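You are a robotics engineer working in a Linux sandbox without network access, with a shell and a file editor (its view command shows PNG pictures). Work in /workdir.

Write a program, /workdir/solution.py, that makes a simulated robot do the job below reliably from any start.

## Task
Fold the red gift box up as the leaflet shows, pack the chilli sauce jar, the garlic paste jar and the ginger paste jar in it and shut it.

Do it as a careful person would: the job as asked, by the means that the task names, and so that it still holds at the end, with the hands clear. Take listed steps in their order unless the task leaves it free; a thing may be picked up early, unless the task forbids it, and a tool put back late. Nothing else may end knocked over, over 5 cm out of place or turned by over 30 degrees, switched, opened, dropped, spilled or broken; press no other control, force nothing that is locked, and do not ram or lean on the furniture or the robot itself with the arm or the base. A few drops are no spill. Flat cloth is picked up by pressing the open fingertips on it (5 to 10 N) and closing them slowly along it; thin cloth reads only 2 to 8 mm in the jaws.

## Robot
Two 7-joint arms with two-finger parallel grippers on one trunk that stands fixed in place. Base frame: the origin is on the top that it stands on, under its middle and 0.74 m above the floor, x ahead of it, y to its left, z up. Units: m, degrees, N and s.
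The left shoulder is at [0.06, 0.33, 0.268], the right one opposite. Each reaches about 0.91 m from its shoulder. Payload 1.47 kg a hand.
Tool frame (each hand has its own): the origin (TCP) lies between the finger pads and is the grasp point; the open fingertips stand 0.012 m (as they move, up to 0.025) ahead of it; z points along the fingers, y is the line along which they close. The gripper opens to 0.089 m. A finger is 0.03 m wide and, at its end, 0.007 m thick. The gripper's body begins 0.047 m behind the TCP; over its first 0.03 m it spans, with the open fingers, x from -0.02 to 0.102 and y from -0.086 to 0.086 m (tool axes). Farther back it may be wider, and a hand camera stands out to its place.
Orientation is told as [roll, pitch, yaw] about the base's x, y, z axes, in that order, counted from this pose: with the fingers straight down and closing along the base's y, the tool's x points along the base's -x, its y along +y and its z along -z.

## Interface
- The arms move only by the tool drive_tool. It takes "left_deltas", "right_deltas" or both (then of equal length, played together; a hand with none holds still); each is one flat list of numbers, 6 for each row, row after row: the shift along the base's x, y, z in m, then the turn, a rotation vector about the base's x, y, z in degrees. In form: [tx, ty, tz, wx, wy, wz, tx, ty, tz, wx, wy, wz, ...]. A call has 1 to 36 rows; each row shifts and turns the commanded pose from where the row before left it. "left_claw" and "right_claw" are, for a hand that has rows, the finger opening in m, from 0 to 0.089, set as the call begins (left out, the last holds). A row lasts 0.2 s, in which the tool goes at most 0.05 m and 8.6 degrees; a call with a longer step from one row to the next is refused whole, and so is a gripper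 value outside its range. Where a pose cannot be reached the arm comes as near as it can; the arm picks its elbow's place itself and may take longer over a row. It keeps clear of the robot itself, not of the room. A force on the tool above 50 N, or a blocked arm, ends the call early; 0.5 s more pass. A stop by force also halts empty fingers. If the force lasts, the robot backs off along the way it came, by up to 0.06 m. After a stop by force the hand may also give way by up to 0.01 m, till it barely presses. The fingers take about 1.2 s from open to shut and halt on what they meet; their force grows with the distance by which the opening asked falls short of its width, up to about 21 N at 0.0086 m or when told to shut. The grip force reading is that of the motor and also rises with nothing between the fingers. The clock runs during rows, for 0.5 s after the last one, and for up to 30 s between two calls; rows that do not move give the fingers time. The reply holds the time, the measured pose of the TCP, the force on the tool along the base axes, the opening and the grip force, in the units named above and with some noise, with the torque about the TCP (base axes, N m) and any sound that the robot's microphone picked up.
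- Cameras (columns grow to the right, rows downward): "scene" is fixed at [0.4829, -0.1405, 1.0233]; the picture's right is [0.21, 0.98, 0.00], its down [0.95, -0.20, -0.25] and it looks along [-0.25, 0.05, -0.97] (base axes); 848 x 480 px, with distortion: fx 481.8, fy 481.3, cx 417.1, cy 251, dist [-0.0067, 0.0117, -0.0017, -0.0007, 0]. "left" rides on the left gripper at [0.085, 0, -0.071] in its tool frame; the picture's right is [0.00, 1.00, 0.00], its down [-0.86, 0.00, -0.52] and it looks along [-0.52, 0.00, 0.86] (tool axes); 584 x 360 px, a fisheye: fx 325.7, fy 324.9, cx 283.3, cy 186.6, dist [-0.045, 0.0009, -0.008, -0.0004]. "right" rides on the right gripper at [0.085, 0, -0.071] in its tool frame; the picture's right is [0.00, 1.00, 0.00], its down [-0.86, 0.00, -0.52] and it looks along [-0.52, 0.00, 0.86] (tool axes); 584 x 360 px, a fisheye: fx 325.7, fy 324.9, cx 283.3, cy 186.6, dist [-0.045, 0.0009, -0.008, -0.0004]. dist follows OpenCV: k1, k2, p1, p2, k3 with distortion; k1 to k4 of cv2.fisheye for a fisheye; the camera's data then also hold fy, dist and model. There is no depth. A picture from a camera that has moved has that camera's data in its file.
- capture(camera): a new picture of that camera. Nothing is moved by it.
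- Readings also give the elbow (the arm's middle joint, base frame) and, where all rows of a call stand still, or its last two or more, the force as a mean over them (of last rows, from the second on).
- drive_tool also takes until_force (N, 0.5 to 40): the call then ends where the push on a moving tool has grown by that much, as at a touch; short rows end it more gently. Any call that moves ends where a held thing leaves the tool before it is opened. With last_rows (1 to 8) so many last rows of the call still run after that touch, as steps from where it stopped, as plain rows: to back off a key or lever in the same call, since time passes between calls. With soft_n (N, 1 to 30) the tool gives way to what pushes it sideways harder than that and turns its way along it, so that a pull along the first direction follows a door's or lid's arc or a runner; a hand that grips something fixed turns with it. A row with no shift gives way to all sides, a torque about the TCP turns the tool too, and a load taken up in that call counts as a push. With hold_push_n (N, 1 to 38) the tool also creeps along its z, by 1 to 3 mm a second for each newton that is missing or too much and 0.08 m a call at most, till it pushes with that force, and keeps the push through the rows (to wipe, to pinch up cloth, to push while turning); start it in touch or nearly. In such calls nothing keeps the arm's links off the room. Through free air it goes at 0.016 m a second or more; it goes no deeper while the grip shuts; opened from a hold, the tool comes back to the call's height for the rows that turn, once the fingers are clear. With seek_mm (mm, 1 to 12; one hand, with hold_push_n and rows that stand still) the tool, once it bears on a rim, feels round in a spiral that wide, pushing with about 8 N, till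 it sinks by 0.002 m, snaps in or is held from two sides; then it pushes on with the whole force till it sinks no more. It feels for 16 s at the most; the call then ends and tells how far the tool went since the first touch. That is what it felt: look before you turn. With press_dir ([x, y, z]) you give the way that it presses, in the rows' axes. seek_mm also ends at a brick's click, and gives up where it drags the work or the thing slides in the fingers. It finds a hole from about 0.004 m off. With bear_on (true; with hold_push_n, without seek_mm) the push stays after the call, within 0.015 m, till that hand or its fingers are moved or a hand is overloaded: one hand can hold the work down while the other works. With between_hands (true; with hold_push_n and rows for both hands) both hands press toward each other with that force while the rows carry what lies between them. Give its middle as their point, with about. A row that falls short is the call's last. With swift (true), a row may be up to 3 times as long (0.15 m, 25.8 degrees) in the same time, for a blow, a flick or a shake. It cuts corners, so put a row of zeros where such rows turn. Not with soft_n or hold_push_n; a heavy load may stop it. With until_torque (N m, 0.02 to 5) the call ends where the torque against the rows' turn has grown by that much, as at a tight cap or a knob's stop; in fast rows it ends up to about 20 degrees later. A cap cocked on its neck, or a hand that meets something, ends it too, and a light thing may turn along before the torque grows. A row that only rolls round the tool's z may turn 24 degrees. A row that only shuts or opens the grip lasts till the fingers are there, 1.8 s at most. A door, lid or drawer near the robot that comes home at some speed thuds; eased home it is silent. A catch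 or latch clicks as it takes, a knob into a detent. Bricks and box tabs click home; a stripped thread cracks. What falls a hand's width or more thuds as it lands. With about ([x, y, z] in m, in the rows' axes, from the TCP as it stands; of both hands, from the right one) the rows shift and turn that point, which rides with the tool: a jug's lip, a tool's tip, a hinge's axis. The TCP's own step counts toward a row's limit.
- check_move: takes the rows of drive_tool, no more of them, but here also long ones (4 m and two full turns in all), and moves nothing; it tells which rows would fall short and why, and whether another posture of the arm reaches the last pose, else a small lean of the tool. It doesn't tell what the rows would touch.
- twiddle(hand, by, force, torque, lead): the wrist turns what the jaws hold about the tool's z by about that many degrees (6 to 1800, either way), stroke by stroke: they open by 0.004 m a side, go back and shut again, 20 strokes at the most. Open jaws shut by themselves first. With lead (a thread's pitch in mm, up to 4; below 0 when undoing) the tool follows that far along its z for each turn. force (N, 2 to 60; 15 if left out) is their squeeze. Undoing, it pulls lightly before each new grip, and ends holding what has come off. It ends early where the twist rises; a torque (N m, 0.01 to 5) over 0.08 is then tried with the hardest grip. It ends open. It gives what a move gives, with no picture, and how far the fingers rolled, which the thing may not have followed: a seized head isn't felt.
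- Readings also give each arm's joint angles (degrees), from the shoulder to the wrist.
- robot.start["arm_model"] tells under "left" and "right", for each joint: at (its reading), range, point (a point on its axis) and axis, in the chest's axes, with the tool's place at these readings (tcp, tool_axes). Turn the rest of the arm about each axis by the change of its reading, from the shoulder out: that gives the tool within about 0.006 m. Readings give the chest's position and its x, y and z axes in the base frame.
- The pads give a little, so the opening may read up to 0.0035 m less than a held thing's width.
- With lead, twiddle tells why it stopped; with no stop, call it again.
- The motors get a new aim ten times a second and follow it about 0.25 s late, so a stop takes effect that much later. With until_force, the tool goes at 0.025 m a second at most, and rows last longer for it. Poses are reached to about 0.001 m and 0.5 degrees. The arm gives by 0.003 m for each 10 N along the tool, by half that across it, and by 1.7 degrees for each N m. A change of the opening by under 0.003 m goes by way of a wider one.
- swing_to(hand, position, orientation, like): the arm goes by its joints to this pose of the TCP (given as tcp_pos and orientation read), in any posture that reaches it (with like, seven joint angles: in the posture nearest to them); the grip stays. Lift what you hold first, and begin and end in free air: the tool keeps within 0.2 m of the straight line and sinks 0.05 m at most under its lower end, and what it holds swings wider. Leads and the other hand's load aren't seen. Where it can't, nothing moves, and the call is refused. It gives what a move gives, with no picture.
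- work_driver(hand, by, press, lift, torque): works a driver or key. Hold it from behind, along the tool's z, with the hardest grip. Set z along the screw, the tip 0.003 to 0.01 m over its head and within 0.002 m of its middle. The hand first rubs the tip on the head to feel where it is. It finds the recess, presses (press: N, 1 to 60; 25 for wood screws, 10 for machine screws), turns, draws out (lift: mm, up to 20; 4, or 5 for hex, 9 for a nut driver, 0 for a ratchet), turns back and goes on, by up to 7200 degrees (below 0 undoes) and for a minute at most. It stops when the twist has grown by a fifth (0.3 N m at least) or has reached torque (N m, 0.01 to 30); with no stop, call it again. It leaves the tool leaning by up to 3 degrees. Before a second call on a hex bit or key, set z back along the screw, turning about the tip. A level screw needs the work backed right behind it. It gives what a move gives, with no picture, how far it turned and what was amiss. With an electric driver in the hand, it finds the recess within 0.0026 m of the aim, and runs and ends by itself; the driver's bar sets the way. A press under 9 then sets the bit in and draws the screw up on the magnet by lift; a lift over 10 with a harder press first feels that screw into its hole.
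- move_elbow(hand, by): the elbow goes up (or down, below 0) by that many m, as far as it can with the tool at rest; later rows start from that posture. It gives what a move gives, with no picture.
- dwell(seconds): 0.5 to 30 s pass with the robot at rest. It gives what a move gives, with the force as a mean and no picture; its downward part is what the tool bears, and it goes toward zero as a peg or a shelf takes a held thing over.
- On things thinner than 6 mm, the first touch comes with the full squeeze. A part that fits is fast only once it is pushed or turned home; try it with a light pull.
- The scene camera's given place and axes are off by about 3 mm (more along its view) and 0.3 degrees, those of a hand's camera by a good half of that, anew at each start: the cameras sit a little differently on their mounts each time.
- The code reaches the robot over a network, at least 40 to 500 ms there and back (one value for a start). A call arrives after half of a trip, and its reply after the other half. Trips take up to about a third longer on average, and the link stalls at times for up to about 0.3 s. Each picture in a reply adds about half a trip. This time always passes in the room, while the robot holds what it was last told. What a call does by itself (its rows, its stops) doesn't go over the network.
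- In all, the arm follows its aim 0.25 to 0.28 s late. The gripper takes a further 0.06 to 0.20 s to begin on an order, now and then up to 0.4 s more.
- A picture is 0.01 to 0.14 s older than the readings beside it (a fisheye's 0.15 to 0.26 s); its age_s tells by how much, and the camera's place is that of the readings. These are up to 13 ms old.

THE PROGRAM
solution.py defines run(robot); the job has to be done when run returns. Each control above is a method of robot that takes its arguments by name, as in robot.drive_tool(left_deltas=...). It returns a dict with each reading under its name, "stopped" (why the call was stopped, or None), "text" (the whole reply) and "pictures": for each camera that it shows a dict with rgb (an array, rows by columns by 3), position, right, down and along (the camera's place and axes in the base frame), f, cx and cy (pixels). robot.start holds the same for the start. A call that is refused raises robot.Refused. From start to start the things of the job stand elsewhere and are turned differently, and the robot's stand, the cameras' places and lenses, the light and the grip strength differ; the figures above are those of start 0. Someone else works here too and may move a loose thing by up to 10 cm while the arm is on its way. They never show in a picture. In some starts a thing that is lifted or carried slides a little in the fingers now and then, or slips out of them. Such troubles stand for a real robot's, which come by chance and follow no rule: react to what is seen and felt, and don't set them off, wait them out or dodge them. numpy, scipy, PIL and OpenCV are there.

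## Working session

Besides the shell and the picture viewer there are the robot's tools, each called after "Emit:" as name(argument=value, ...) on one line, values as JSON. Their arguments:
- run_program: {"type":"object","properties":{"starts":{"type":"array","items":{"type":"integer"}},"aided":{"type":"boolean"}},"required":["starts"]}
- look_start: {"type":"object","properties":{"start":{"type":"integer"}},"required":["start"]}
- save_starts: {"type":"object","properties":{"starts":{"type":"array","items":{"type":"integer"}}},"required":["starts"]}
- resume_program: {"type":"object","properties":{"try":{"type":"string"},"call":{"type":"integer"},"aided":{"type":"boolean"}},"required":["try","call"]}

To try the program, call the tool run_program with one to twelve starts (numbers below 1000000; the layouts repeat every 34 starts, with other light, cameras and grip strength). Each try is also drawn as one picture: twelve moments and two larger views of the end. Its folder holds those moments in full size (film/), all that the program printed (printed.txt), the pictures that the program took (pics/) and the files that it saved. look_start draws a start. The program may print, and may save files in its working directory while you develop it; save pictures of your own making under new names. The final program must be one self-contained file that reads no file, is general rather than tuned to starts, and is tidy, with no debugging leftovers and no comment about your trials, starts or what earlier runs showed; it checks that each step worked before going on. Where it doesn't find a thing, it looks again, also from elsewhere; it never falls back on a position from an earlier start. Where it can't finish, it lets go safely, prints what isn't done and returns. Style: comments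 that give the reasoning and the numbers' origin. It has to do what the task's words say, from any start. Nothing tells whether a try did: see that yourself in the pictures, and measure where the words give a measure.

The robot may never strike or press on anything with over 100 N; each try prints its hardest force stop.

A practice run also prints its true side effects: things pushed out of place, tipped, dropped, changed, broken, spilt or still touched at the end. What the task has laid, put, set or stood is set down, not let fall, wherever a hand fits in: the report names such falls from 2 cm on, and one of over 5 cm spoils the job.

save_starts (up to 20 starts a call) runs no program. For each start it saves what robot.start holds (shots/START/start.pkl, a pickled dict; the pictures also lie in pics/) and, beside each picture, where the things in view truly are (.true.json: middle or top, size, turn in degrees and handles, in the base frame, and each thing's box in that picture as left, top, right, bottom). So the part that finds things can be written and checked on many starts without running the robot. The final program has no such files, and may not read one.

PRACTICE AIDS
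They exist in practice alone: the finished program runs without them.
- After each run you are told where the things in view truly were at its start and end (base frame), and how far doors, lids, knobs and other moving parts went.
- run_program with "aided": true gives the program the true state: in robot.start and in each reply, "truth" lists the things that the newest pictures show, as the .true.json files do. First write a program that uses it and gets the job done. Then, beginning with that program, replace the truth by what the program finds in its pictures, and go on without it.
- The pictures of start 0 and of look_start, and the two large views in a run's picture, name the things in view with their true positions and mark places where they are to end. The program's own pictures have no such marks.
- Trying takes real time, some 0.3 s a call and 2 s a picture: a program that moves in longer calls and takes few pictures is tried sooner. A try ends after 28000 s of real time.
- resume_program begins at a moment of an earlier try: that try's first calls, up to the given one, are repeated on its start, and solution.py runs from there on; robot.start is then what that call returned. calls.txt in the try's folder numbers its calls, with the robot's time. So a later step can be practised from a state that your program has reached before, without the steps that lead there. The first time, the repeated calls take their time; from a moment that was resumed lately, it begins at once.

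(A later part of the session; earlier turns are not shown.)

```bash
cd /workdir && cat runs/091_start160/printed.txt; tail -25 runs/091_start160/calls.txt | cut -c1-260; echo; cat runs/091_start162/printed.txt; tail -50 runs/091_start162/calls.txt | cut -c1-200; ls runs/091_start162/pics | tail -20
```

```text
lay the blank straight: stopped in row 2 (left hand): the arm was blocked (forearm on something outside); the commanded pose is now the measured one
while getting clear: stopped in row 4 (left hand): the arm was blocked (forearm on something outside); the commanded pose is now the measured one
while getting clear: stopped in row 3 (left hand): the arm was blocked (forearm on something outside); the commanded pose is now the measured one
Stopped: stopped in row 2 (left hand): the arm was blocked (forearm on something outside); the commanded pose is now the measured one. Not done: lay the blank straight; raise the front wall; raise the back wall; crease the back wall; crease the front wall; fold the ears in; fold the ears in; roll a side wall in; roll a side wall in; pack the jars; crease the tuck flap; shut the lid; put the leaflet back.
82 120.1 s drive_tool
83 120.2 s capture
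84 120.3 s capture
85 120.4 s capture
86 122.4 s drive_tool
87 123.6 s drive_tool
88 126.2 s drive_tool
89 128.8 s drive_tool
90 131.3 s drive_tool
91 133.9 s drive_tool
92 136.5 s drive_tool
93 138.9 s drive_tool
94 141.3 s drive_tool
95 143.7 s drive_tool
96 144.6 s drive_tool
97 145.9 s drive_tool
98 147.5 s drive_tool
99 149.8 s drive_tool
100 151.1 s drive_tool
101 152.8 s drive_tool
102 154.3 s drive_tool
103 156.2 s drive_tool
104 157.8 s drive_tool
105 160.2 s drive_tool
106 161.0 s drive_tool

shut the lid: the tuck flap has landed on the front wall
Stopped: the tuck flap is outside the box. Not done: shut the lid; put the leaflet back.
501 926.1 s drive_tool
502 927.0 s drive_tool
503 928.8 s drive_tool
504 931.5 s drive_tool
505 932.4 s drive_tool
506 936.0 s drive_tool
507 937.3 s swing_to
508 938.5 s swing_to
509 938.8 s capture
510 939.1 s capture
511 939.5 s capture
512 945.1 s drive_tool
513 946.6 s drive_tool
514 950.2 s drive_tool
515 952.7 s drive_tool
516 954.2 s drive_tool
517 956.1 s drive_tool
518 957.9 s drive_tool
519 959.3 s drive_tool
520 961.0 s drive_tool
521 962.3 s drive_tool
522 963.6 s drive_tool
523 965.0 s drive_tool
524 966.3 s drive_tool
525 968.3 s drive_tool
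526 970.8 s drive_tool
527 971.8 s drive_tool
528 973.5 s drive_tool
529 976.0 s drive_tool
530 977.8 s drive_tool
531 979.3 s drive_tool
532 980.8 s drive_tool
533 982.6 s drive_tool
534 984.5 s drive_tool
535 987.0 s drive_tool
536 987.2 s capture
537 987.6 s capture
538 987.9 s capture
539 994.3 s drive_tool
540 996.1 s drive_tool
541 997.4 s drive_tool
542 998.8 s drive_tool
543 1000.1 s drive_tool
544 1001.4 s drive_tool
545 1003.8 s drive_tool
546 1006.5 s drive_tool
547 1007.9 s drive_tool
548 1008.1 s capture
549 1008.4 s capture
550 1008.8 s capture
515_scene.json
515_scene.png
551_left.json
551_left.png
552_right.json
552_right.png
553_scene.json
553_scene.png
578_left.json
578_left.png
579_right.json
579_right.png
580_scene.json
580_scene.png
590_left.json
590_left.png
591_right.json
591_right.png
592_scene.json
592_scene.png
```

View /workdir/runs/091_start160/film.png

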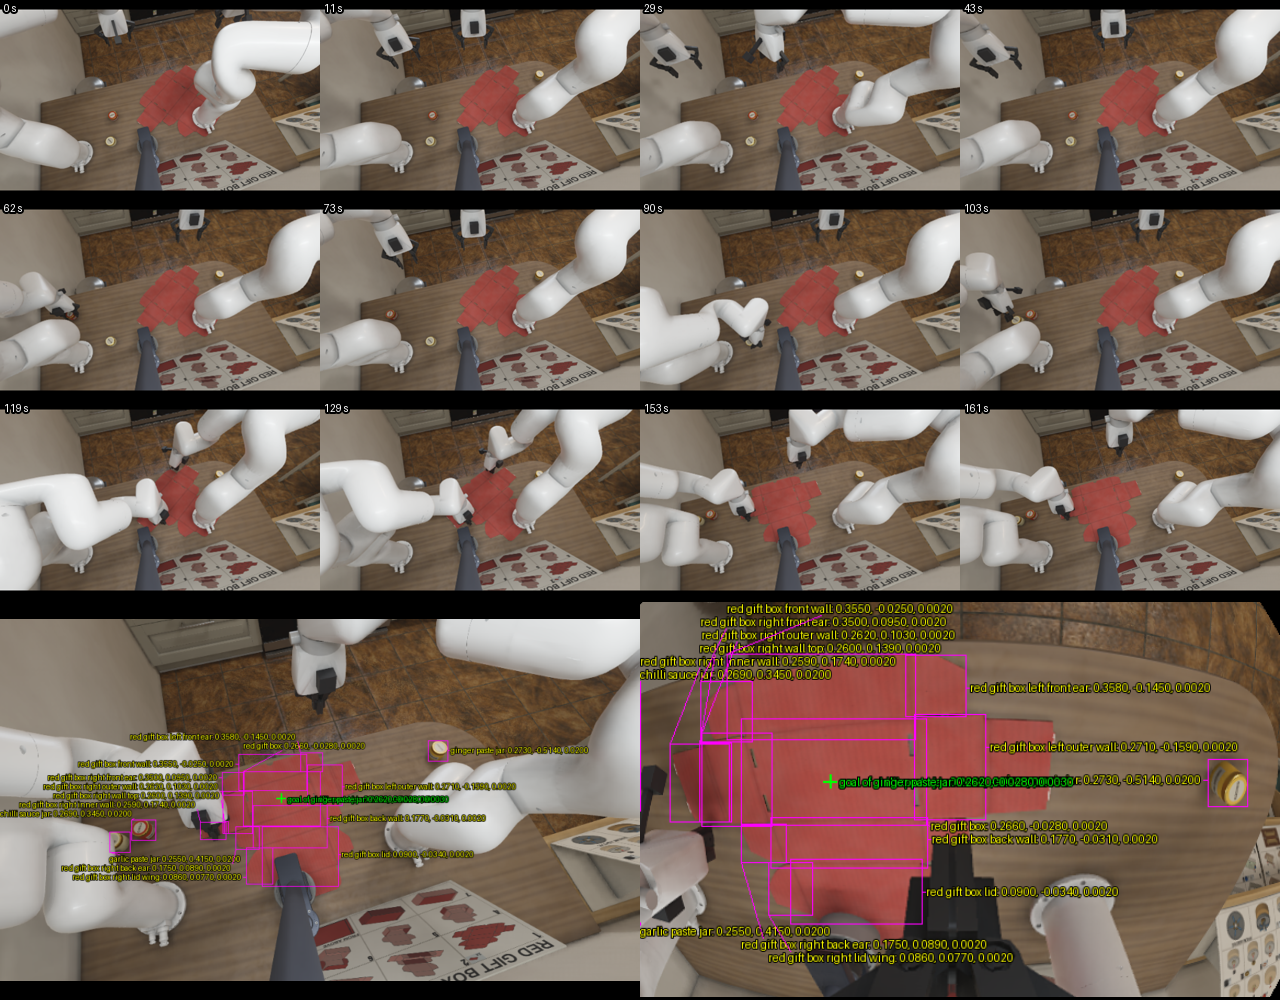

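View /workdir/runs/091_start162/film.png

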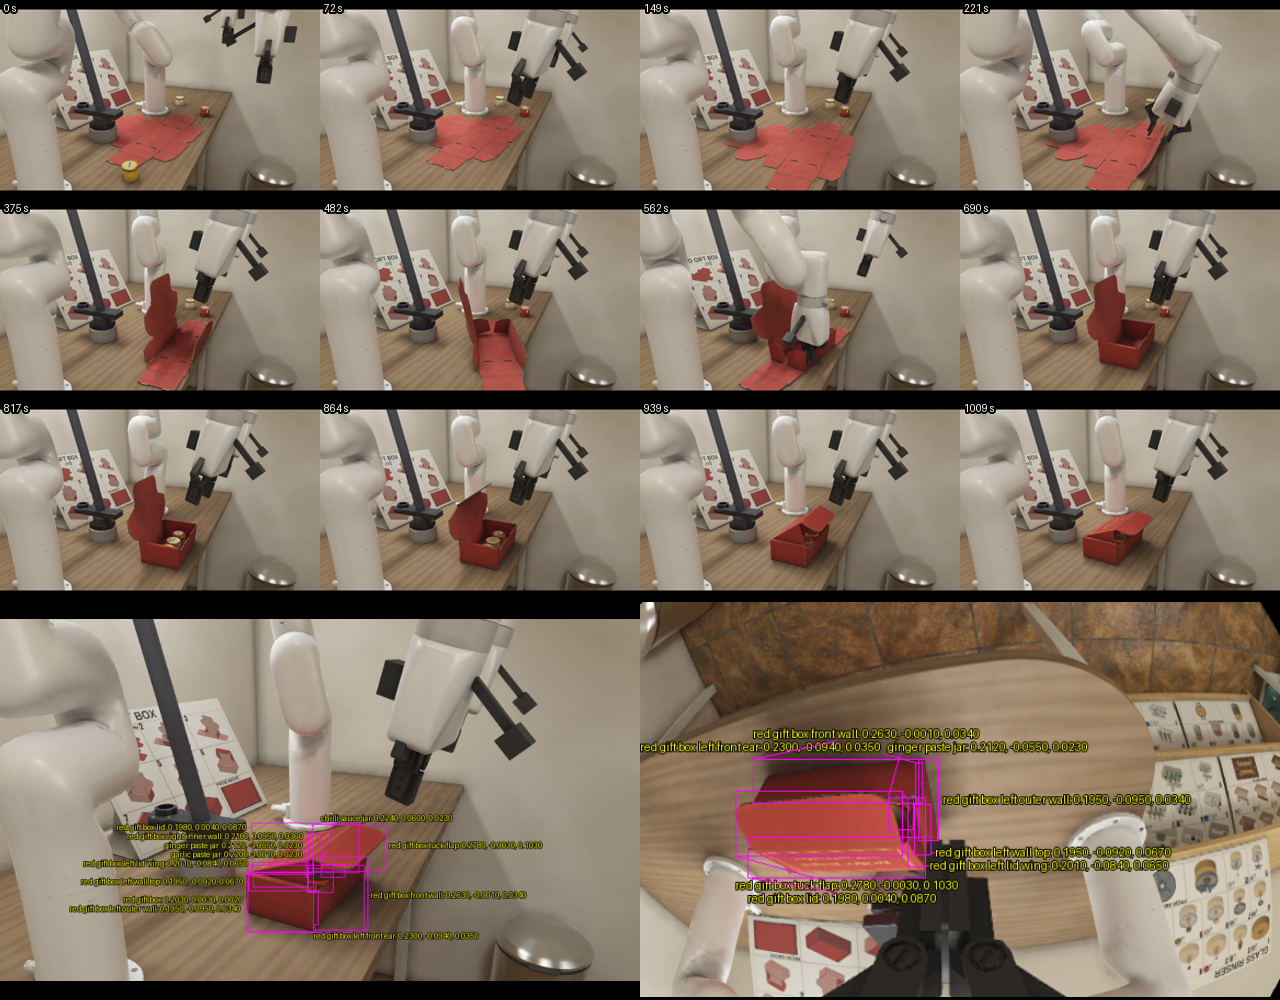

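```bash
cd /workdir && wc -l src/* && cat src/g_job.py
```

```text
   271 src/a_geometry.py
   203 src/b_arms.py
   438 src/c_eyes.py
   134 src/d_bench.py
   606 src/e_folding.py
   295 src/f_packing.py
   225 src/g_job.py
  2172 total
# ------------------------------------------------------------------------------------------------
# The job
# ------------------------------------------------------------------------------------------------

# Notches in the blank's outline: the point where two edges meet, and the normals of these edges.
CORNER = np.array([(147.3, 57.5), (1, 0), (0, 1)])  # between side flap and back ear
WAIST = np.array([(107.5, 125), (0.782, -0.623), (0.484, 0.875)])  # between back ear and wing
LEAFLET_ASIDE = -270  # y of its left end: clear of the turning blank and of the hands


def in_notch(box, notch, azimuth, tilt, z=0.0):
    """Shut fingers in a notch; what is lower than the card stays 4 clear of it."""
    axes, normals = Stance(0, 0, 0, azimuth, tilt).pose.axes, notch[1:]
    sole = np.array([(-x, y, 0) for x in (0, min(29, 3 / sin(tilt + 0.1))) for y in (-6.5, 6.5)]) @ axes.T @ box.axes
    place = notch[0] + np.linalg.solve(normals, 4 - (sole[:, :2] @ normals.T).min(axis=0))
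    return Stance(*box.put((*place, z), axes, NEAR_EDGE).place, azimuth, tilt)


def in_corner(box, hand, end, tilt, inward, z=0.0):
    """At the back (end = 1) or front (-1) ear. The camera points to the box's front, less `inward`."""
    return in_notch(box, CORNER * (SIGN[hand], end), box.yaw - 90 - SIGN[hand] * inward, tilt, z)


class Step(NamedTuple):
    what: str
    act: callable
    done: callable
    unsure: tuple = ()  # the folds that are measured afresh afterwards
    with_jars: bool = False
    tries: int = 4


class Job(Folding, Packing):
    blank_stays = False
    leaflet_home = None

    def steps(self):
        def folded(least, *names):
            return lambda: all(self.box.folds[name] >= least for name in names)

        def ears(side, end):
            names = ("back ear" + end, "front ear" + end)
            return Step("fold the ears in", lambda: self.fold_ears(side), folded(EAR_IN, *names), names)

        def side_wall(side):
            return Step("roll a side wall in", lambda: self.fold_side(side), lambda: side in self.latched)

        def leaflet_to(what, goal):
            return Step(what, lambda: self.slide_leaflet(goal()),
                        lambda: not self.leaflet or length(vec(*self.find_leaflet()) - goal()) < 15)

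        return [
            leaflet_to("slide the leaflet aside", lambda: self.leaflet_home._replace(y=LEAFLET_ASIDE)),
            Step("clear the table", self.set_a_jar_aside, lambda: self.jars_stay or not self.awkward_jars(),
                 with_jars=True, tries=8),
            Step("turn the blank round", self.turn_blank, lambda: not self.box.is_turned_round(), tries=8),
            Step("lay the blank straight", self.slide_blank,
                 lambda: self.blank_stays or self.box.is_at(*LIFTING_PLACE)),
            Step("raise the front wall", self.raise_front_wall, folded(FRONT_UP, "front"), ("front",), tries=5),
            Step("raise the back wall", self.raise_back_wall, folded(30, "back"), ("back", "front")),
            Step("crease the back wall", self.overfold_back_wall, folded(68, "back"), ("back",)),
            Step("crease the front wall", self.overfold_front_wall, folded(70, "front"), ("front",)),
            ears(-1, "+"), ears(1, "-"), side_wall(-1), side_wall(1),
            Step("pack the jars", self.pack_a_jar, lambda: len(self.packed) == 3, with_jars=True, tries=10),
            Step("crease the tuck flap", self.crease_tuck_flap, folded(45, "flap"), ("flap",)),
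            Step("shut the lid", self.shut_lid, self.lid_is_shut, ("lid", "flap", "wing-", "wing+")),
            leaflet_to("put the leaflet back", lambda: self.leaflet_home),
        ]

    def find_leaflet(self):
        self.views = []
        for lookout in (across, ahead):
            for leaflet in filter(None, map(self.eyes.find_leaflet, self.look_around([lookout])[-2:])):
                self.leaflet = leaflet
                return leaflet
        raise Unfinished("the leaflet is not to be seen")

    def slide_leaflet(self, goal):
        arms, first, last = self.arms, self.leaflet.grip, goal.grip
        arms.move({"left": [aside("left").pose], "right": [aside("right").pose, outward("right").pose]})
        way_in = [first.drawn_back(130).shifted(40 * UP), first.drawn_back(60)]
        if not arms.can_follow("left", way_in + [first, last], self.left_wall):
            raise Unfinished("the leaflet is out of reach")
        arms.go("left", *way_in, jaws=50, hold=2)
        if not arms.go("left", first, step=15, touch=4):
            raise Trouble("a finger landed on the leaflet")
        arms.pinch("left", 0.5, 10, "leaflet")
        if not arms.go("left", last, touch=15):
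            raise Trouble("the leaflet has met something")
        arms.go("left", jaws=40, hold=4)
        arms.go("left", last.drawn_back(60), last.drawn_back(130).shifted(40 * UP), aside("left").pose)

    def turn_blank(self):
        """One of two strokes, since the arms would cross if the same notches were kept all the way round."""
        if wrap(self.box.yaw - HALF_TURNED[1]) < -10:
            goal, notches = HALF_TURNED, {"left": WAIST * (-1, 1), "right": WAIST}
        else:
            goal, notches = LIFTING_PLACE, {"left": CORNER, "right": -CORNER}

        def finger(stage, hand, z):
            """Near its own shoulder, a hand has to lean forward."""
            reach = length(stage.point((*notches[hand][0], 0))[:2] - SHOULDER[hand])
            return in_notch(stage, notches[hand], 0, np.interp(reach, [190, 280], [25, 0]), z)

        stages = self.box.stages_to(*goal, 16)
        for hand in SIGN:
            way = [finger(stages[0], hand, 130)] + [finger(stage, hand, 0) for stage in stages[::3]]
            if (self.clearance(way, self.jars, shape=SHUT_HAND) < 5
                    or not self.arms.can_follow(hand, [stance.pose for stance in way], self.left_wall)):
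                raise Unfinished("there is no room to turn the blank round")
        self.carry_caged(stages, finger)

    def slide_blank(self):
        stages = self.box.stages_to(*LIFTING_PLACE, 9)
        cage = self.choose_cage(stages[::4])
        if cage:
            self.carry_caged(stages, lambda stage, hand, z: in_corner(stage, hand, *cage[hand], z))
        else:  # an arm's base is in the way; the front wall is raised here and serves as a handle
            self.blank_stays = True

    def carry_caged(self, stages, finger):
        """Slide the flat blank through these stages. Fingertips cling to card no better than the table
        does, so they do not press on it: they stand in two opposite notches, which cages it."""
        arms = self.arms

        def fingers(stage, z):
            return {hand: finger(stage, hand, z[hand]).pose for hand in SIGN}

        arms.move_both([fingers(stages[0], dict.fromkeys(SIGN, z)) for z in (130, 14)],
                       jaws=dict.fromkeys(SIGN, 0), hold=2)
        arms.settle(tolerance=1.2)
        self.check_box_is_still_there()
        z = dict.fromkeys(SIGN, 1.0)
        for stage in stages[:1] * 2 + stages[1:]:
            arms.move_both([fingers(stage, z)], step=5, hold=2)
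            for hand in SIGN:  # the fingertips are to skim the table; the arm gives 0.25 mm to a newton
                height = stage.place_of(arms.pose(hand), NEAR_EDGE)[2] - arms.force(hand)[2] / 4
                z[hand] -= 0.6 * (height - 0.4)
        self.box = stages[-1]
        arms.move_both([fingers(self.box, dict.fromkeys(SIGN, z)) for z in (10, 130)], step=20)

    def choose_cage(self, stages):
        """For either hand the arguments of in_corner(), such that it is at ease and clear all the way; or None."""
        def options(hand, end):
            # Leaning forward keeps a wrist away from its shoulder. But in a front notch it turns
            # a slope to the side flap's edge, which the card can get under.
            for tilt, inward in ((0, 0), (20, 0), (30, 0), (20, 45), (30, 45)):
                way = [in_corner(stage, hand, end, tilt, inward) for stage in stages]
                radius = min(stance.polar(hand)[0] for stance in way)
                gap = self.clearance(way, self.jars, shape=SHUT_HAND)
                poses = [stance.pose for stance in [way[0].at(160)] + way]
                if radius > NEAREST_WRIST[hand] + 10 and gap > 5 and self.arms.can_follow(hand, poses, self.left_wall):
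                    effort = tilt / 20 + inward / 45 + max(0, 250 - radius) / 15 + max(0, 30 - gap) / 8
                    yield effort + 4 * (end < 0 < tilt), (end, tilt, inward)

        cages = []
        for end in (-1, 1):
            best = {hand: min(options(hand, end * SIGN[hand]), default=None) for hand in SIGN}
            # A finger behind the side flap that has to swing forward has the longer lever.
            leverage = end * wrap(stages[0].yaw - stages[-1].yaw) / 5
            if all(best.values()):
                cages.append((best["left"][0] + best["right"][0] - leverage, {hand: best[hand][1] for hand in SIGN}))
        return min(cages, key=lambda cage: cage[0])[1] if cages else None

    def lid_is_shut(self):
        """The lid is level; a wing or the flap left outside would be folded by less than 60."""
        folds = self.box.folds
        return folds["back"] + folds["lid"] > 177 and min(folds["flap"], folds["wing-"], folds["wing+"]) > 60

    def survey(self):
        """Find the blank and the jars. The flat blank also serves to calibrate the cameras."""
        for hand in SIGN:
            self.arms.swing(hand, aside(hand).pose)
        self.stand_back()
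        for lookouts in ([across], [across, outward]):
            self.views = self.eyes.look()
            views = self.look_around(lookouts)
            self.box = self.eyes.find_blank(views)
            if self.box:
                break
        else:
            raise Unfinished("the blank is not to be seen")
        self.left_wall = self.eyes.find_side_wall(views, "left")
        self.note_jars(self.eyes.find_jars(views))
        if self.box.is_turned_round():  # the leaflet stands behind the lid, so now it is where the hands work
            self.leaflet_home = self.find_leaflet()
            self.left_end = 350  # the table is sure to reach only as far as the left arm's base
            if self.eyes.find_side_wall(views, "right") < 440 - LEAFLET_ASIDE:
                raise Unfinished("there is no room to set the leaflet aside")

    def carry_out(self, step):
        """Act and look, till the step is seen to be done."""
        if step.with_jars and (self.latched or len(self.jars) < 3):
            self.find_jars()
        troubles = 0
        for _ in range(step.tries):
            if step.done():
                return
            try:
                step.act()
            except (Trouble, self.arms.robot.Refused) as trouble:
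                print(f"{step.what}: {trouble}")
                self.get_clear()
                troubles += 1
            if step.with_jars:
                self.find_jars(thoroughly=troubles > 1)
            else:
                self.watch(step.unsure)
        if not step.done():
            raise Unfinished("it did not work in several tries")


def run(robot):
    job = Job(robot)
    to_do = job.steps()
    try:
        job.survey()
        while to_do:
            job.carry_out(to_do[0])
            to_do.pop(0)
    except (Unfinished, Trouble, robot.Refused) as reason:
        job.get_clear()
        print(f"Stopped: {reason}. Not done: {'; '.join(step.what for step in to_do)}.")
        return
    print("The box is folded, packed with the three jars and shut.")
```

```bash
cd /workdir && cat src/b_arms.py src/d_bench.py
```

```text
# ------------------------------------------------------------------------------------------------
# The arms
# ------------------------------------------------------------------------------------------------

FINGERS_DOWN = np.diag([-1.0, 1.0, -1.0])  # the tool's axes at orientation [0, 0, 0]
MAX_ROWS = 36
# Joint angles with the hand over the table's front. The last joint is near its middle, and the left
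# elbow is turned inward by the third one, since a wall may stand only 200 beside that shoulder.
POSTURE = {"left": [-8, -11, 30, 121, 13, 82, 27], "right": [22, -10, 2, 122, 9, 81, 31]}


def as_rows(steps):
    return [float(x) for step in steps for x in (*step[:3] / 1000, *step[3:])]


class Arms:
    """Moves by poses instead of by rows, and keeps the latest readings."""

    def __init__(self, robot):
        self.robot = robot
        self.reading = robot.start
        self.clicks = 0
        self.jaws = {hand: self.width(hand) for hand in SIGN}  # the openings last asked for
        # Rows count from the commanded pose, which under load is not the measured one.
        self.aim = {hand: self.pose(hand) for hand in SIGN}

    def note(self, reply):
        self.reading = reply
        self.clicks += sum(line.count("click") for line in reply["text"].splitlines()
                           if line.startswith("heard"))

    def pose(self, hand):
        turn = Rotation.from_euler("xyz", self.reading[hand + "_orientation"], degrees=True)
        return Pose(1000 * np.array(self.reading[hand + "_tcp_pos"]), turn.as_matrix() @ FINGERS_DOWN)

    def joints(self, hand):
        return np.array(self.reading[hand + "_joint angles"])

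    def force(self, hand):
        return np.array(self.reading.get(hand + "_mean force", self.reading[hand + "_wrist_force"]))

    def width(self, hand):
        return 1000 * self.reading[hand + "_width"]

    def go(self, hand, *poses, jaws=None, **options):
        """Move one hand through poses; see move()."""
        return self.move({hand: list(poses) or [self.aim[hand]]},
                         jaws={} if jaws is None else {hand: jaws}, **options)

    def move(self, paths, jaws=None, step=30, hold=0, touch=None, carrying=False):
        """Move the hands together through their poses, `step` mm a row at most.

        `hold` still rows follow, for the fingers or for a steady force reading. With `touch` the
        move ends where the push has grown by that much; returns whether it ran to its end.
        """
        legs = max(map(len, paths.values()))
        paths = {hand: path + path[-1:] * (legs - len(path)) for hand, path in paths.items()}
        rows, leg_of_row = self.cut_into_rows(paths, step, hold)
        self.jaws.update(jaws or {})
        options = {hand + "_claw": float(width) / 1000 for hand, width in (jaws or {}).items()}
        if touch:
            options["until_force"] = touch
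        for first in range(0, len(leg_of_row), MAX_ROWS):
            deltas = {hand + "_deltas": as_rows(rows[hand][first:first + MAX_ROWS]) for hand in paths}
            self.note(self.robot.drive_tool(**deltas, **options))
            stopped = self.reading["stopped"]
            short = next((line for line in self.reading["text"].splitlines() if "hand out of reach" in line), None)
            if not stopped and not short:
                continue
            row = re.search(r"row (\d+)", stopped or short)
            leg = leg_of_row[min(first + (int(row[1]) - 1 if row else 0), len(leg_of_row) - 1)]
            rest = {hand: path[leg:] for hand, path in paths.items()}
            if not stopped:
                self.aim.update({hand: self.pose(hand) for hand in paths})
                miss = max(length(self.aim[hand].place - path[-1].place) for hand, path in paths.items())
                if miss < 8:
                    return True
                if "robot's body" in short and self.raise_elbow(short.split()[0]):
                    return self.move(rest, jaws, step, hold, touch, carrying)
                raise Trouble(f"a hand fell {miss:.0f} mm short")
            # A stop sets the aims of both hands to where they are, so a pin has to be put back.
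            pins = {hand: [aim] for hand, aim in self.aim.items()
                    if hand not in paths and length(aim.place - self.pose(hand).place) > 3}
            self.aim = {hand: self.pose(hand) for hand in SIGN}
            if "held thing" in stopped and not carrying:
                if pins:
                    self.move(pins, step=2)
                # Card that brushes both fingers and leaves them counts as a held thing, too. The move
                # goes on, unless it was a hard push: that would be built up again on top of what is left.
                if any(length(self.force(hand)) > 15 for hand in paths):
                    return True
                return self.move(rest, jaws, step, hold, touch)
            if touch and "held thing" not in stopped:
                return False
            raise Trouble(stopped)
        self.aim.update({hand: path[-1] for hand, path in paths.items()})
        return True

    def raise_elbow(self, hand):
        """A tightly folded arm with a low elbow meets its own base. Returns whether the elbow moved."""
        before = self.joints(hand)
        self.note(self.robot.move_elbow(hand=hand, by=0.03))
        return not self.reading["stopped"] and length(self.joints(hand) - before) > 4

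    def move_both(self, pairs, **options):
        """Like move(), with a pose for either hand at each stage."""
        return self.move({hand: [pair[hand] for pair in pairs] for hand in SIGN}, **options)

    def cut_into_rows(self, paths, step, hold):
        rows, leg_of_row = {hand: [] for hand in paths}, []
        for leg in range(max(map(len, paths.values()))):
            steps = {hand: (path[leg - 1] if leg else self.aim[hand]).step_to(path[leg])
                     for hand, path in paths.items()}
            count = int(np.ceil(max(max(length(s[:3]) / step, length(s[3:]) / 7, 0.5)
                                    for s in steps.values()) - 1e-6))
            for hand in paths:
                rows[hand] += [steps[hand] / count] * count
            leg_of_row += [leg] * count
        for hand in paths:
            rows[hand] += [np.zeros(6)] * hold
        return rows, leg_of_row + leg_of_row[-1:] * hold

    def settle(self, hands=SIGN, tolerance=2.5):
        """In free air, mend any offset that a stop or the arm's own error has left in the aims."""
        wanted = {hand: [self.aim[hand]] for hand in hands
                  if length(self.aim[hand].place - self.pose(hand).place) > tolerance}
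        if wanted:
            self.aim.update({hand: self.pose(hand) for hand in wanted})
            self.move(wanted, hold=2)

    def swing(self, hand, pose):
        """Go by the joints, into the arm's usual posture."""
        orientation = Rotation.from_matrix(pose.axes @ FINGERS_DOWN).as_euler("xyz", degrees=True)
        self.note(self.robot.swing_to(hand=hand, position=(pose.place / 1000).tolist(),
                                      orientation=orientation.tolist(), like=POSTURE[hand]))
        self.aim[hand] = self.pose(hand) if self.reading["stopped"] else pose

    def skeleton(self, hand, angles):
        """A point on each joint's axis, the axes, and the tool's pose at these joint angles."""
        model = self.robot.start["arm_model"][hand]
        turn, shift, points, axes = np.eye(3), 1000 * vec(*self.reading["chest position"]), [], []
        for point, axis, angle in zip(1000 * np.array(model["point"]), np.array(model["axis"]), angles - model["at"]):
            points.append(turn @ point + shift)
            axes.append(turn @ axis)
            turn = turn @ rotation(axis * angle)
            shift = points[-1] - turn @ point
        tool = Pose(turn @ (1000 * vec(*model["tcp"])) + shift, turn @ np.array(model["tool_axes"]).T)
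        return np.array(points), np.array(axes), tool

    def elbows(self, hand, poses):
        """How far the elbow is bent, and how far to the left it reaches, all along a way. The robot
        takes the least joint motion for each small step, and so does this."""
        angles = self.joints(hand)
        for pose in poses:
            for share in (1 / 4, 1 / 3, 1 / 2, 1, 1):
                points, axes, tool = self.skeleton(hand, angles)
                # The forearm's end is a drum on the elbow's axis, 58 in radius and 130 out.
                yield angles[3], points[3, 1] + 130 * abs(axes[3, 1]) + 58 * length(axes[3, [0, 2]])
                slopes = np.hstack([np.radians(np.cross(axes, tool.place - points)), axes]).T
                angles = angles + np.linalg.lstsq(slopes, share * tool.step_to(pose), rcond=None)[0]

    def can_follow(self, hand, poses, wall):
        """Whether the arm gets through these poses without meeting its limits, the robot or the wall.
        At the elbow's end, 181, the arm swings it far aside, and on the left that is the wall."""
        if hand == "left" and any(bend > 180 or left > wall - 8 for bend, left in self.elbows(hand, poses)):
            return False
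        steps = [a.step_to(b) for a, b in zip([self.aim[hand]] + poses, poses)]
        try:
            verdict = self.robot.check_move(**{hand + "_deltas": as_rows(steps)})
        except self.robot.Refused:
            return False
        return "fall short" not in verdict["text"]

    def press(self, hand, wanted):
        """Build up a push on the card by small steps, till the force on the tool is `wanted`.

        Card slides on the table once the sideways force passes 0.4 of the downward one, so the
        sideways part is kept in proportion all the way. The arm gives by 0.1 to 0.5 mm for each
        newton, depending on its posture, so the gain adapts.
        """
        gain, missing = 0.17, 0.0
        for _ in range(18):
            force = self.force(hand)
            error = wanted - force
            if length(error[:2]) < 0.15 * wanted[2] and -0.35 < error[2] / wanted[2] < 0.1:
                break
            if missing * error[2] < -20:
                gain = max(0.05, gain / 2)
            elif missing * error[2] > 0 and abs(missing - error[2]) < 4:
                gain = min(0.35, gain * 1.3)
            missing = error[2]
            error[:2] = wanted[:2] * min(1, force[2] / wanted[2]) - force[:2]
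            error[2] = np.clip(error[2], -7, 7 if length(error[:2]) < 2 + 0.2 * force[2] else 1)
            self.go(hand, self.aim[hand].shifted(-gain * error * [0.6, 0.6, 1]), step=2, hold=2)
        if self.force(hand)[2] < 0.6 * wanted[2]:
            raise Trouble("the card could not be held down")

    def pinch(self, hand, least, most, what):
        self.go(hand, jaws=0, hold=6)
        if not least < self.width(hand) < most:
            raise Trouble(f"the {what} is not in the jaws")


# ------------------------------------------------------------------------------------------------
# What all steps share
# ------------------------------------------------------------------------------------------------

WRIST = 247  # from the TCP back to the wrist


class Stance(NamedTuple):
    """A hand with level jaws; its camera lies towards `azimuth`, and its wrist leans that way."""
    x: float
    y: float
    z: float
    azimuth: float
    tilt: float

    @property
    def pose(self):
        way = heading(self.azimuth)
        return Pose(vec(self.x, self.y, self.z), tool_axes(way * sin(self.tilt) + UP * cos(self.tilt), way))

    def at(self, z):
        return self._replace(z=z)

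    def polar(self, hand):
        """The wrist's distance and bearing from the shoulder, height, twist of the hand, tilt."""
        wrist = vec(self.x, self.y) + WRIST * sin(self.tilt) * heading(self.azimuth)[:2] - SHOULDER[hand]
        bearing = np.degrees(np.arctan2(wrist[1], wrist[0]))
        return vec(length(wrist), bearing, self.z, wrap(self.azimuth - bearing), self.tilt)


def orbit(hand, first, last, tight=False):
    """A way round the shoulder. A straight one could fold the arm up or wind up its last joint.
    A tight one keeps to the inner end's distance for half of the way, to get past the post."""
    stages = [first.polar(hand), last.polar(hand)]
    if tight:
        stages.insert(1, np.where([1, 0, 0, 1, 1], min(stages, key=lambda stage: stage[0]), np.mean(stages, axis=0)))
    stances = []
    for a, b in zip(stages, stages[1:]):
        for radius, bearing, z, twist, tilt in between(a, b, 1 + int(max(abs(b - a) / [90, 18, 90, 45, 20]))):
            x, y = SHOULDER[hand] + (radius * heading(bearing) - WRIST * sin(tilt) * heading(bearing + twist))[:2]
            stances.append(Stance(x, y, z, bearing + twist, tilt))
    return stances


def watching(hand):
    """In front of the box and clear of it, with all of it in the hand's camera."""
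    return Stance(385, 150 * SIGN[hand], 255, 10 * SIGN[hand], 15)


def aside(hand):
    """Out of the other hand's way, and looking at the table on the hand's own side."""
    return Stance(385, 315 * SIGN[hand], 255, 10 * SIGN[hand], 15)


def across(hand):
    """Over the middle, looking between the arms."""
    return Stance(290, 30 * SIGN[hand], 300, -120 * SIGN[hand], -8)


def ahead(hand):
    """Looking at the table's front on the hand's own side."""
    return across(hand)._replace(y=190 * SIGN[hand])


def outward(hand):
    """Looking behind the hand's own arm."""
    return Stance(270, 375 * SIGN[hand], 270, -35 * SIGN[hand], -5)


class Bench:
    """The arms, the cameras and what is known about the things."""

    def __init__(self, robot):
        self.arms = Arms(robot)
        self.eyes = Eyes(robot, self.arms)
        self.box = None
        self.views = []
        self.latched = set()  # the sides whose tabs have clicked
        self.leaflet = None  # known only where it stands ahead of the robot

    def stand_back(self):
        self.arms.move({hand: [watching(hand).pose] for hand in SIGN}, hold=2)
        for hand in SIGN:  # an elbow wanders off as the hand goes its rounds
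            if abs(self.arms.joints(hand)[2] - POSTURE[hand][2]) > 10:
                self.arms.swing(hand, watching(hand).pose)
        self.arms.settle()

    def look(self, unsure=()):
        """Bring the box's place up to date, and the folds named as unsure."""
        self.views = self.eyes.look()
        return self.eyes.locate(self.box, self.views, unsure)

    def watch(self, unsure=()):
        self.stand_back()
        if not (self.look(unsure) or self.eyes.locate(self.box, self.look_around([across]), unsure, ANYWHERE, 180)):
            raise Unfinished("the box is not to be seen")

    def look_around(self, lookouts, enough=lambda views: False):
        """Add pictures from either side to the last ones, and from these lookouts till there are enough."""
        self.arms.move({hand: [aside(hand).pose] for hand in SIGN}, jaws=dict.fromkeys(SIGN, 89), hold=4)
        views = self.views + self.eyes.look()
        for lookout in lookouts:
            for hand in SIGN:
                if not enough(views):
                    self.arms.go(hand, *[stance.pose for stance in orbit(hand, aside(hand), lookout(hand))], hold=2)
                    views += self.eyes.look([hand])
                    self.arms.go(hand, *[stance.pose for stance in orbit(hand, lookout(hand), aside(hand))])
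        self.stand_back()
        return views

    def check_box_is_still_there(self):
        """A last look from close by, as someone may have moved the box while the hand was coming."""
        if self.eyes.has_moved(self.box, self.eyes.look()):
            raise Trouble("the box has been moved")

    def get_clear(self):
        """Let go of the card and draw both hands back along their fingers."""
        for hand in SIGN:
            pose = self.arms.pose(hand)
            if pose.place[2] > 200 and pose.place[0] > 300:
                continue
            width = self.arms.width(hand)
            try:
                if width > 40 and self.arms.jaws[hand] == 0:  # a jar is never let fall
                    self.arms.go(hand, pose.shifted(UP * (30 - pose.place[2])), step=5, touch=4)
                    pose, width = self.arms.pose(hand), 56
                self.arms.go(hand, self.arms.aim[hand].drawn_back(2), jaws=max(width, 28) if width > 1 else 0, hold=4)
                self.arms.go(hand, pose.drawn_back(90), step=10)
                place, axes = self.arms.aim[hand]
                self.arms.go(hand, Pose(vec(place[0], place[1], max(place[2], 170)), axes), step=20)
            except Trouble as trouble:
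                print(f"while getting clear: {trouble}")
```

```bash
cd /workdir && sed -n 120,295p src/f_packing.py; cat build.py; ls runs/091_start160 runs/091_start162
```

```text
    def free_way(self, hand, first, last, jars, heights, carrying=False):
        """From one stance to another at the lowest of these heights that is free, or None."""
        for z, tight in product(heights, (False, True)):
            way = [first.at(max(z, first.z))]
            way += orbit(hand, way[0], last.at(max(z, last.z)), tight) + [last]
            fine = [Stance(*s) for a, b in zip(way, way[1:-1])
                    for s in between(a._replace(azimuth=b.azimuth + wrap(a.azimuth - b.azimuth)), b, 3)]
            if self.clearance(fine, jars, carrying) > 3:
                return way
        return None

    def plan(self, jar, tilts, ways_on):
        """The hand, its way to the jar and its way on with it. ways_on(hand, grip, other jars)
        yields the latter to choose from."""
        def can_follow(way):
            return self.arms.can_follow(hand, [stance.pose for stance in way], self.left_wall)

        others = [other for other in self.jars if other is not jar]
        for hand in sorted(SIGN, key=lambda hand: -SIGN[hand] * jar[1]):
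            for grip in self.grips(hand, jar, others, tilts)[:30]:
                way_to = self.free_way(hand, aside(hand), grip.at(HOVER), self.jars, (130, 200, 275))
                if not way_to or not can_follow(way_to + [grip]):
                    continue
                for way_on in ways_on(hand, grip, others):
                    if way_on and can_follow(way_to + [grip] + way_on + [way_on[-1].at(135)]):
                        return hand, way_to, way_on
        return None

    def in_the_way(self, place):
        """Whether the blank would sweep over this place on its way to the middle, or be worked there."""
        box = self.box
        if self.latched:
            return False
        outline = np.vstack([edge_points(panel.outline, 20)[0] for panel in PANELS.values()])
        stages = box.stages_to(*HALF_TURNED, 10) if box.is_turned_round() else [box]
        stages += stages[-1].stages_to(*LIFTING_PLACE, 10)
        for stage in stages + stages[-1].stages_to((BACK_WALL_X, 40), 90, 4):
            if length(stage.centre[:2] + outline @ stage.axes[:2, :2].T - place).min() < JAR_RADIUS + 14:
                return True
        return abs(place[1]) < WORK_WIDTH

    def ways_to_a_spare_place(self, hand, grip, others):
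        for x, y in SPARE_PLACES:
            place = vec(x, y * SIGN[hand])
            if (not self.right_end <= place[1] < self.left_end or self.in_the_way(place)
                    or any(length(place - other) < 66 for other in others)
                    or not self.grips(hand, place, others, PACKING_TILTS)):
                continue
            for last in self.grips(hand, place, others, [grip.tilt])[:2]:
                yield self.free_way(hand, grip, last, others, CARRYING_HEIGHTS, carrying=True)

    def ways_into_the_box(self, hand, grip, others):
        """Low along the table, up beside the box and in over its side wall; the camera points inward."""
        box, sign = self.box, SIGN[hand]
        box.face(1)

        def stance(u, v, z):
            return Stance(*box.point((u, v, z)), box.yaw + 90 + 90 * sign, grip.tilt)

        beside = stance(190 * sign, -40, GRIP_HEIGHT + 12)
        way = self.free_way(hand, grip, beside, others, CARRYING_HEIGHTS, carrying=True)
        for u in self.free_slots(sign) if way else ():
            yield way[:-1] + [beside.at(118), stance(u, ROW_V - 12, 118), stance(u, ROW_V, 85),
                              stance(u, ROW_V, GRIP_HEIGHT + 3)]

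    def free_slots(self, sign):
        """The row's ends are filled first; the last jar goes where it has the most room."""
        def room(u):
            return min((length(vec(u, ROW_V) - other) for other in self.packed), default=np.inf)

        slots = [sign * ROW_END, -sign * ROW_END] if len(self.packed) < 2 else [max(range(-60, 61), key=room)]
        return [u for u in slots if room(u) > 2 * JAR_RADIUS + 1]

    # --- doing -----------------------------------------------------------------------------------

    def move_jar(self, jar, tilts, ways_on):
        """Returns False if there is no way to do it."""
        arms = self.arms
        for hand in SIGN:
            arms.swing(hand, aside(hand).pose)
        plan = self.plan(jar, tilts, ways_on)
        if not plan:
            return False
        hand, way_to, way_on = plan
        try:
            arms.go(hand, *[s.pose for s in way_to], jaws=OPEN_JAWS, hold=2)
            arms.settle([hand], 1.5)
            grip = self.take_jar(hand, way_to[-1])
        except Trouble:
            self.failed_grips.append(way_to[-1].at(GRIP_HEIGHT))
            arms.go(hand, jaws=OPEN_JAWS, hold=3)
            arms.go(hand, *[s.pose for s in way_to[self.nearest(hand, way_to)::-1]])
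            raise
        try:
            arms.go(hand, *[s.pose for s in way_on[:-1]], step=25, hold=2, carrying=True)
            arms.settle([hand], 1.5)
            self.set_jar_down(hand, way_on[-1])
        except Trouble:
            self.abandon_jar(hand, [grip] + way_on[:-1])
            raise
        u, v, _ = self.box.place_of(arms.pose(hand), TCP)
        if ways_on == self.ways_into_the_box:
            self.packed.append(vec(u, v))
        self.leave_jar(hand, way_on[-1])
        return True

    def nearest(self, hand, way):
        """How far along its way the hand has come."""
        return int(np.argmin([length(s.pose.place - self.arms.pose(hand).place) for s in way]))

    def take_jar(self, hand, hover):
        """Look once more from just above, as the jar may have been moved meanwhile."""
        places = self.eyes.find_jars(self.eyes.look([hand]), near=vec(hover.x, hover.y))
        if not places or length(places[0] - (hover.x, hover.y)) > 14:
            raise Trouble("the jar is no longer where it was")
        grip = Stance(*places[0], GRIP_HEIGHT, hover.azimuth, hover.tilt)
        if not self.arms.go(hand, grip.at(HOVER - 8).pose, grip.pose, step=5, touch=6):
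            raise Trouble("a finger landed on the jar")
        self.arms.pinch(hand, 2 * JAR_RADIUS - 4, 2 * JAR_RADIUS + 3, "jar")
        return grip

    def set_jar_down(self, hand, stance):
        """Go down till the jar stands; it may have slid down in the fingers."""
        arms = self.arms
        if arms.width(hand) < 2 * JAR_RADIUS - 6:
            raise Trouble("the jar has slipped out")
        if arms.go(hand, stance.at(stance.z + 5).pose, step=5, touch=4, carrying=True):
            arms.go(hand, stance.at(stance.z - 1.5).pose, step=1.5, touch=2.5, carrying=True)
        if arms.pose(hand).place[2] > stance.z + 26:
            raise Trouble("the jar has met something on its way down")

    def leave_jar(self, hand, stance):
        arms = self.arms
        arms.go(hand, jaws=56, hold=4)
        arms.go(hand, stance.at(135).pose, step=20)
        way = self.free_way(hand, stance.at(135), watching(hand), [], (135, 200, 275))
        arms.go(hand, *[s.pose for s in way or [stance._replace(x=stance.x + 50, z=170), watching(hand)]])

    def abandon_jar(self, hand, way):
        """If the jar is still held, go back the way the hand came and stand it where it was."""
        arms = self.arms
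        nearest = self.nearest(hand, way)
        if arms.width(hand) < 2 * JAR_RADIUS - 6:
            arms.go(hand, arms.aim[hand].shifted(UP * max(0, 135 - arms.aim[hand].place[2])), step=20)
            self.leave_jar(hand, way[nearest])
            return
        arms.go(hand, *[s.pose for s in way[max(nearest - 1, 0):0:-1]], step=25)
        self.set_jar_down(hand, way[0])
        self.leave_jar(hand, way[0])

    def awkward_jars(self):
        """Those in the way, and those that an upright hand cannot take; the outermost first."""
        def awkward(jar):
            others = [other for other in self.jars if other is not jar]
            hand = "left" if jar[1] > 0 else "right"
            return self.in_the_way(jar) or not self.grips(hand, jar, others, PACKING_TILTS)

        return sorted(filter(awkward, self.jars), key=lambda jar: -jar[0])

    def set_a_jar_aside(self):
        jars = self.awkward_jars()
        if any(self.move_jar(jar, ALL_TILTS, self.ways_to_a_spare_place) for jar in jars):
            return
        if any(self.in_the_way(jar) and jar[0] > 0 for jar in jars):
            raise Trouble("no way was found to set a jar aside")
        self.jars_stay = True  # there is more room for it once the blank is folded

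    def pack_a_jar(self):
        jars = sorted(self.jars, key=lambda jar: -jar[0])
        for tilts, ways_on in ((PACKING_TILTS, self.ways_into_the_box), (ALL_TILTS, self.ways_to_a_spare_place)):
            for jar in jars:
                if self.move_jar(jar, tilts, ways_on):
                    return
        raise Trouble("no way was found to pack a jar")


#!/usr/bin/env python3
# build.py final | build.py [truth] [last=N] [from=RUN:STEP] [hook=file]
import sys,glob,json,os,py_compile
src=''.join(open(f).read() for f in sorted(glob.glob('/workdir/src/*.py'))); a=dict((x.split('=')+[1])[:2] for x in sys.argv[1:])
if 'final' not in a:
    R=None
    if 'from' in a:
        r,k=a['from'].split(':'); d=sorted(glob.glob(f'/workdir/runs/{r}*'))[0]
        R=[m for m in map(json.loads,open(d+'/marks.txt')) if m[0]==k][-1]
        c=min((c for c in (l.split() for l in open(d+'/calls.txt')) if c[3]=='dwell'),key=lambda c:abs(float(c[1])-R[1])); print('try',d[9:],'call',c[0])
    src+=open('/workdir/w/dev.py').read()+(open(a['hook']).read() if 'hook' in a else '')+f"\nUSE_TRUTH={'truth' in a}; LAST={a.get('last',99)}; RESUME={R!r}\n"
open('/workdir/solution.py','w').write(src); py_compile.compile('/workdir/solution.py',doraise=True)
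runs/091_start160:
calls.txt
film
film.png
pics
printed.txt
solution.py

runs/091_start162:
calls.txt
film
film.png
pics
printed.txt
solution.py
```

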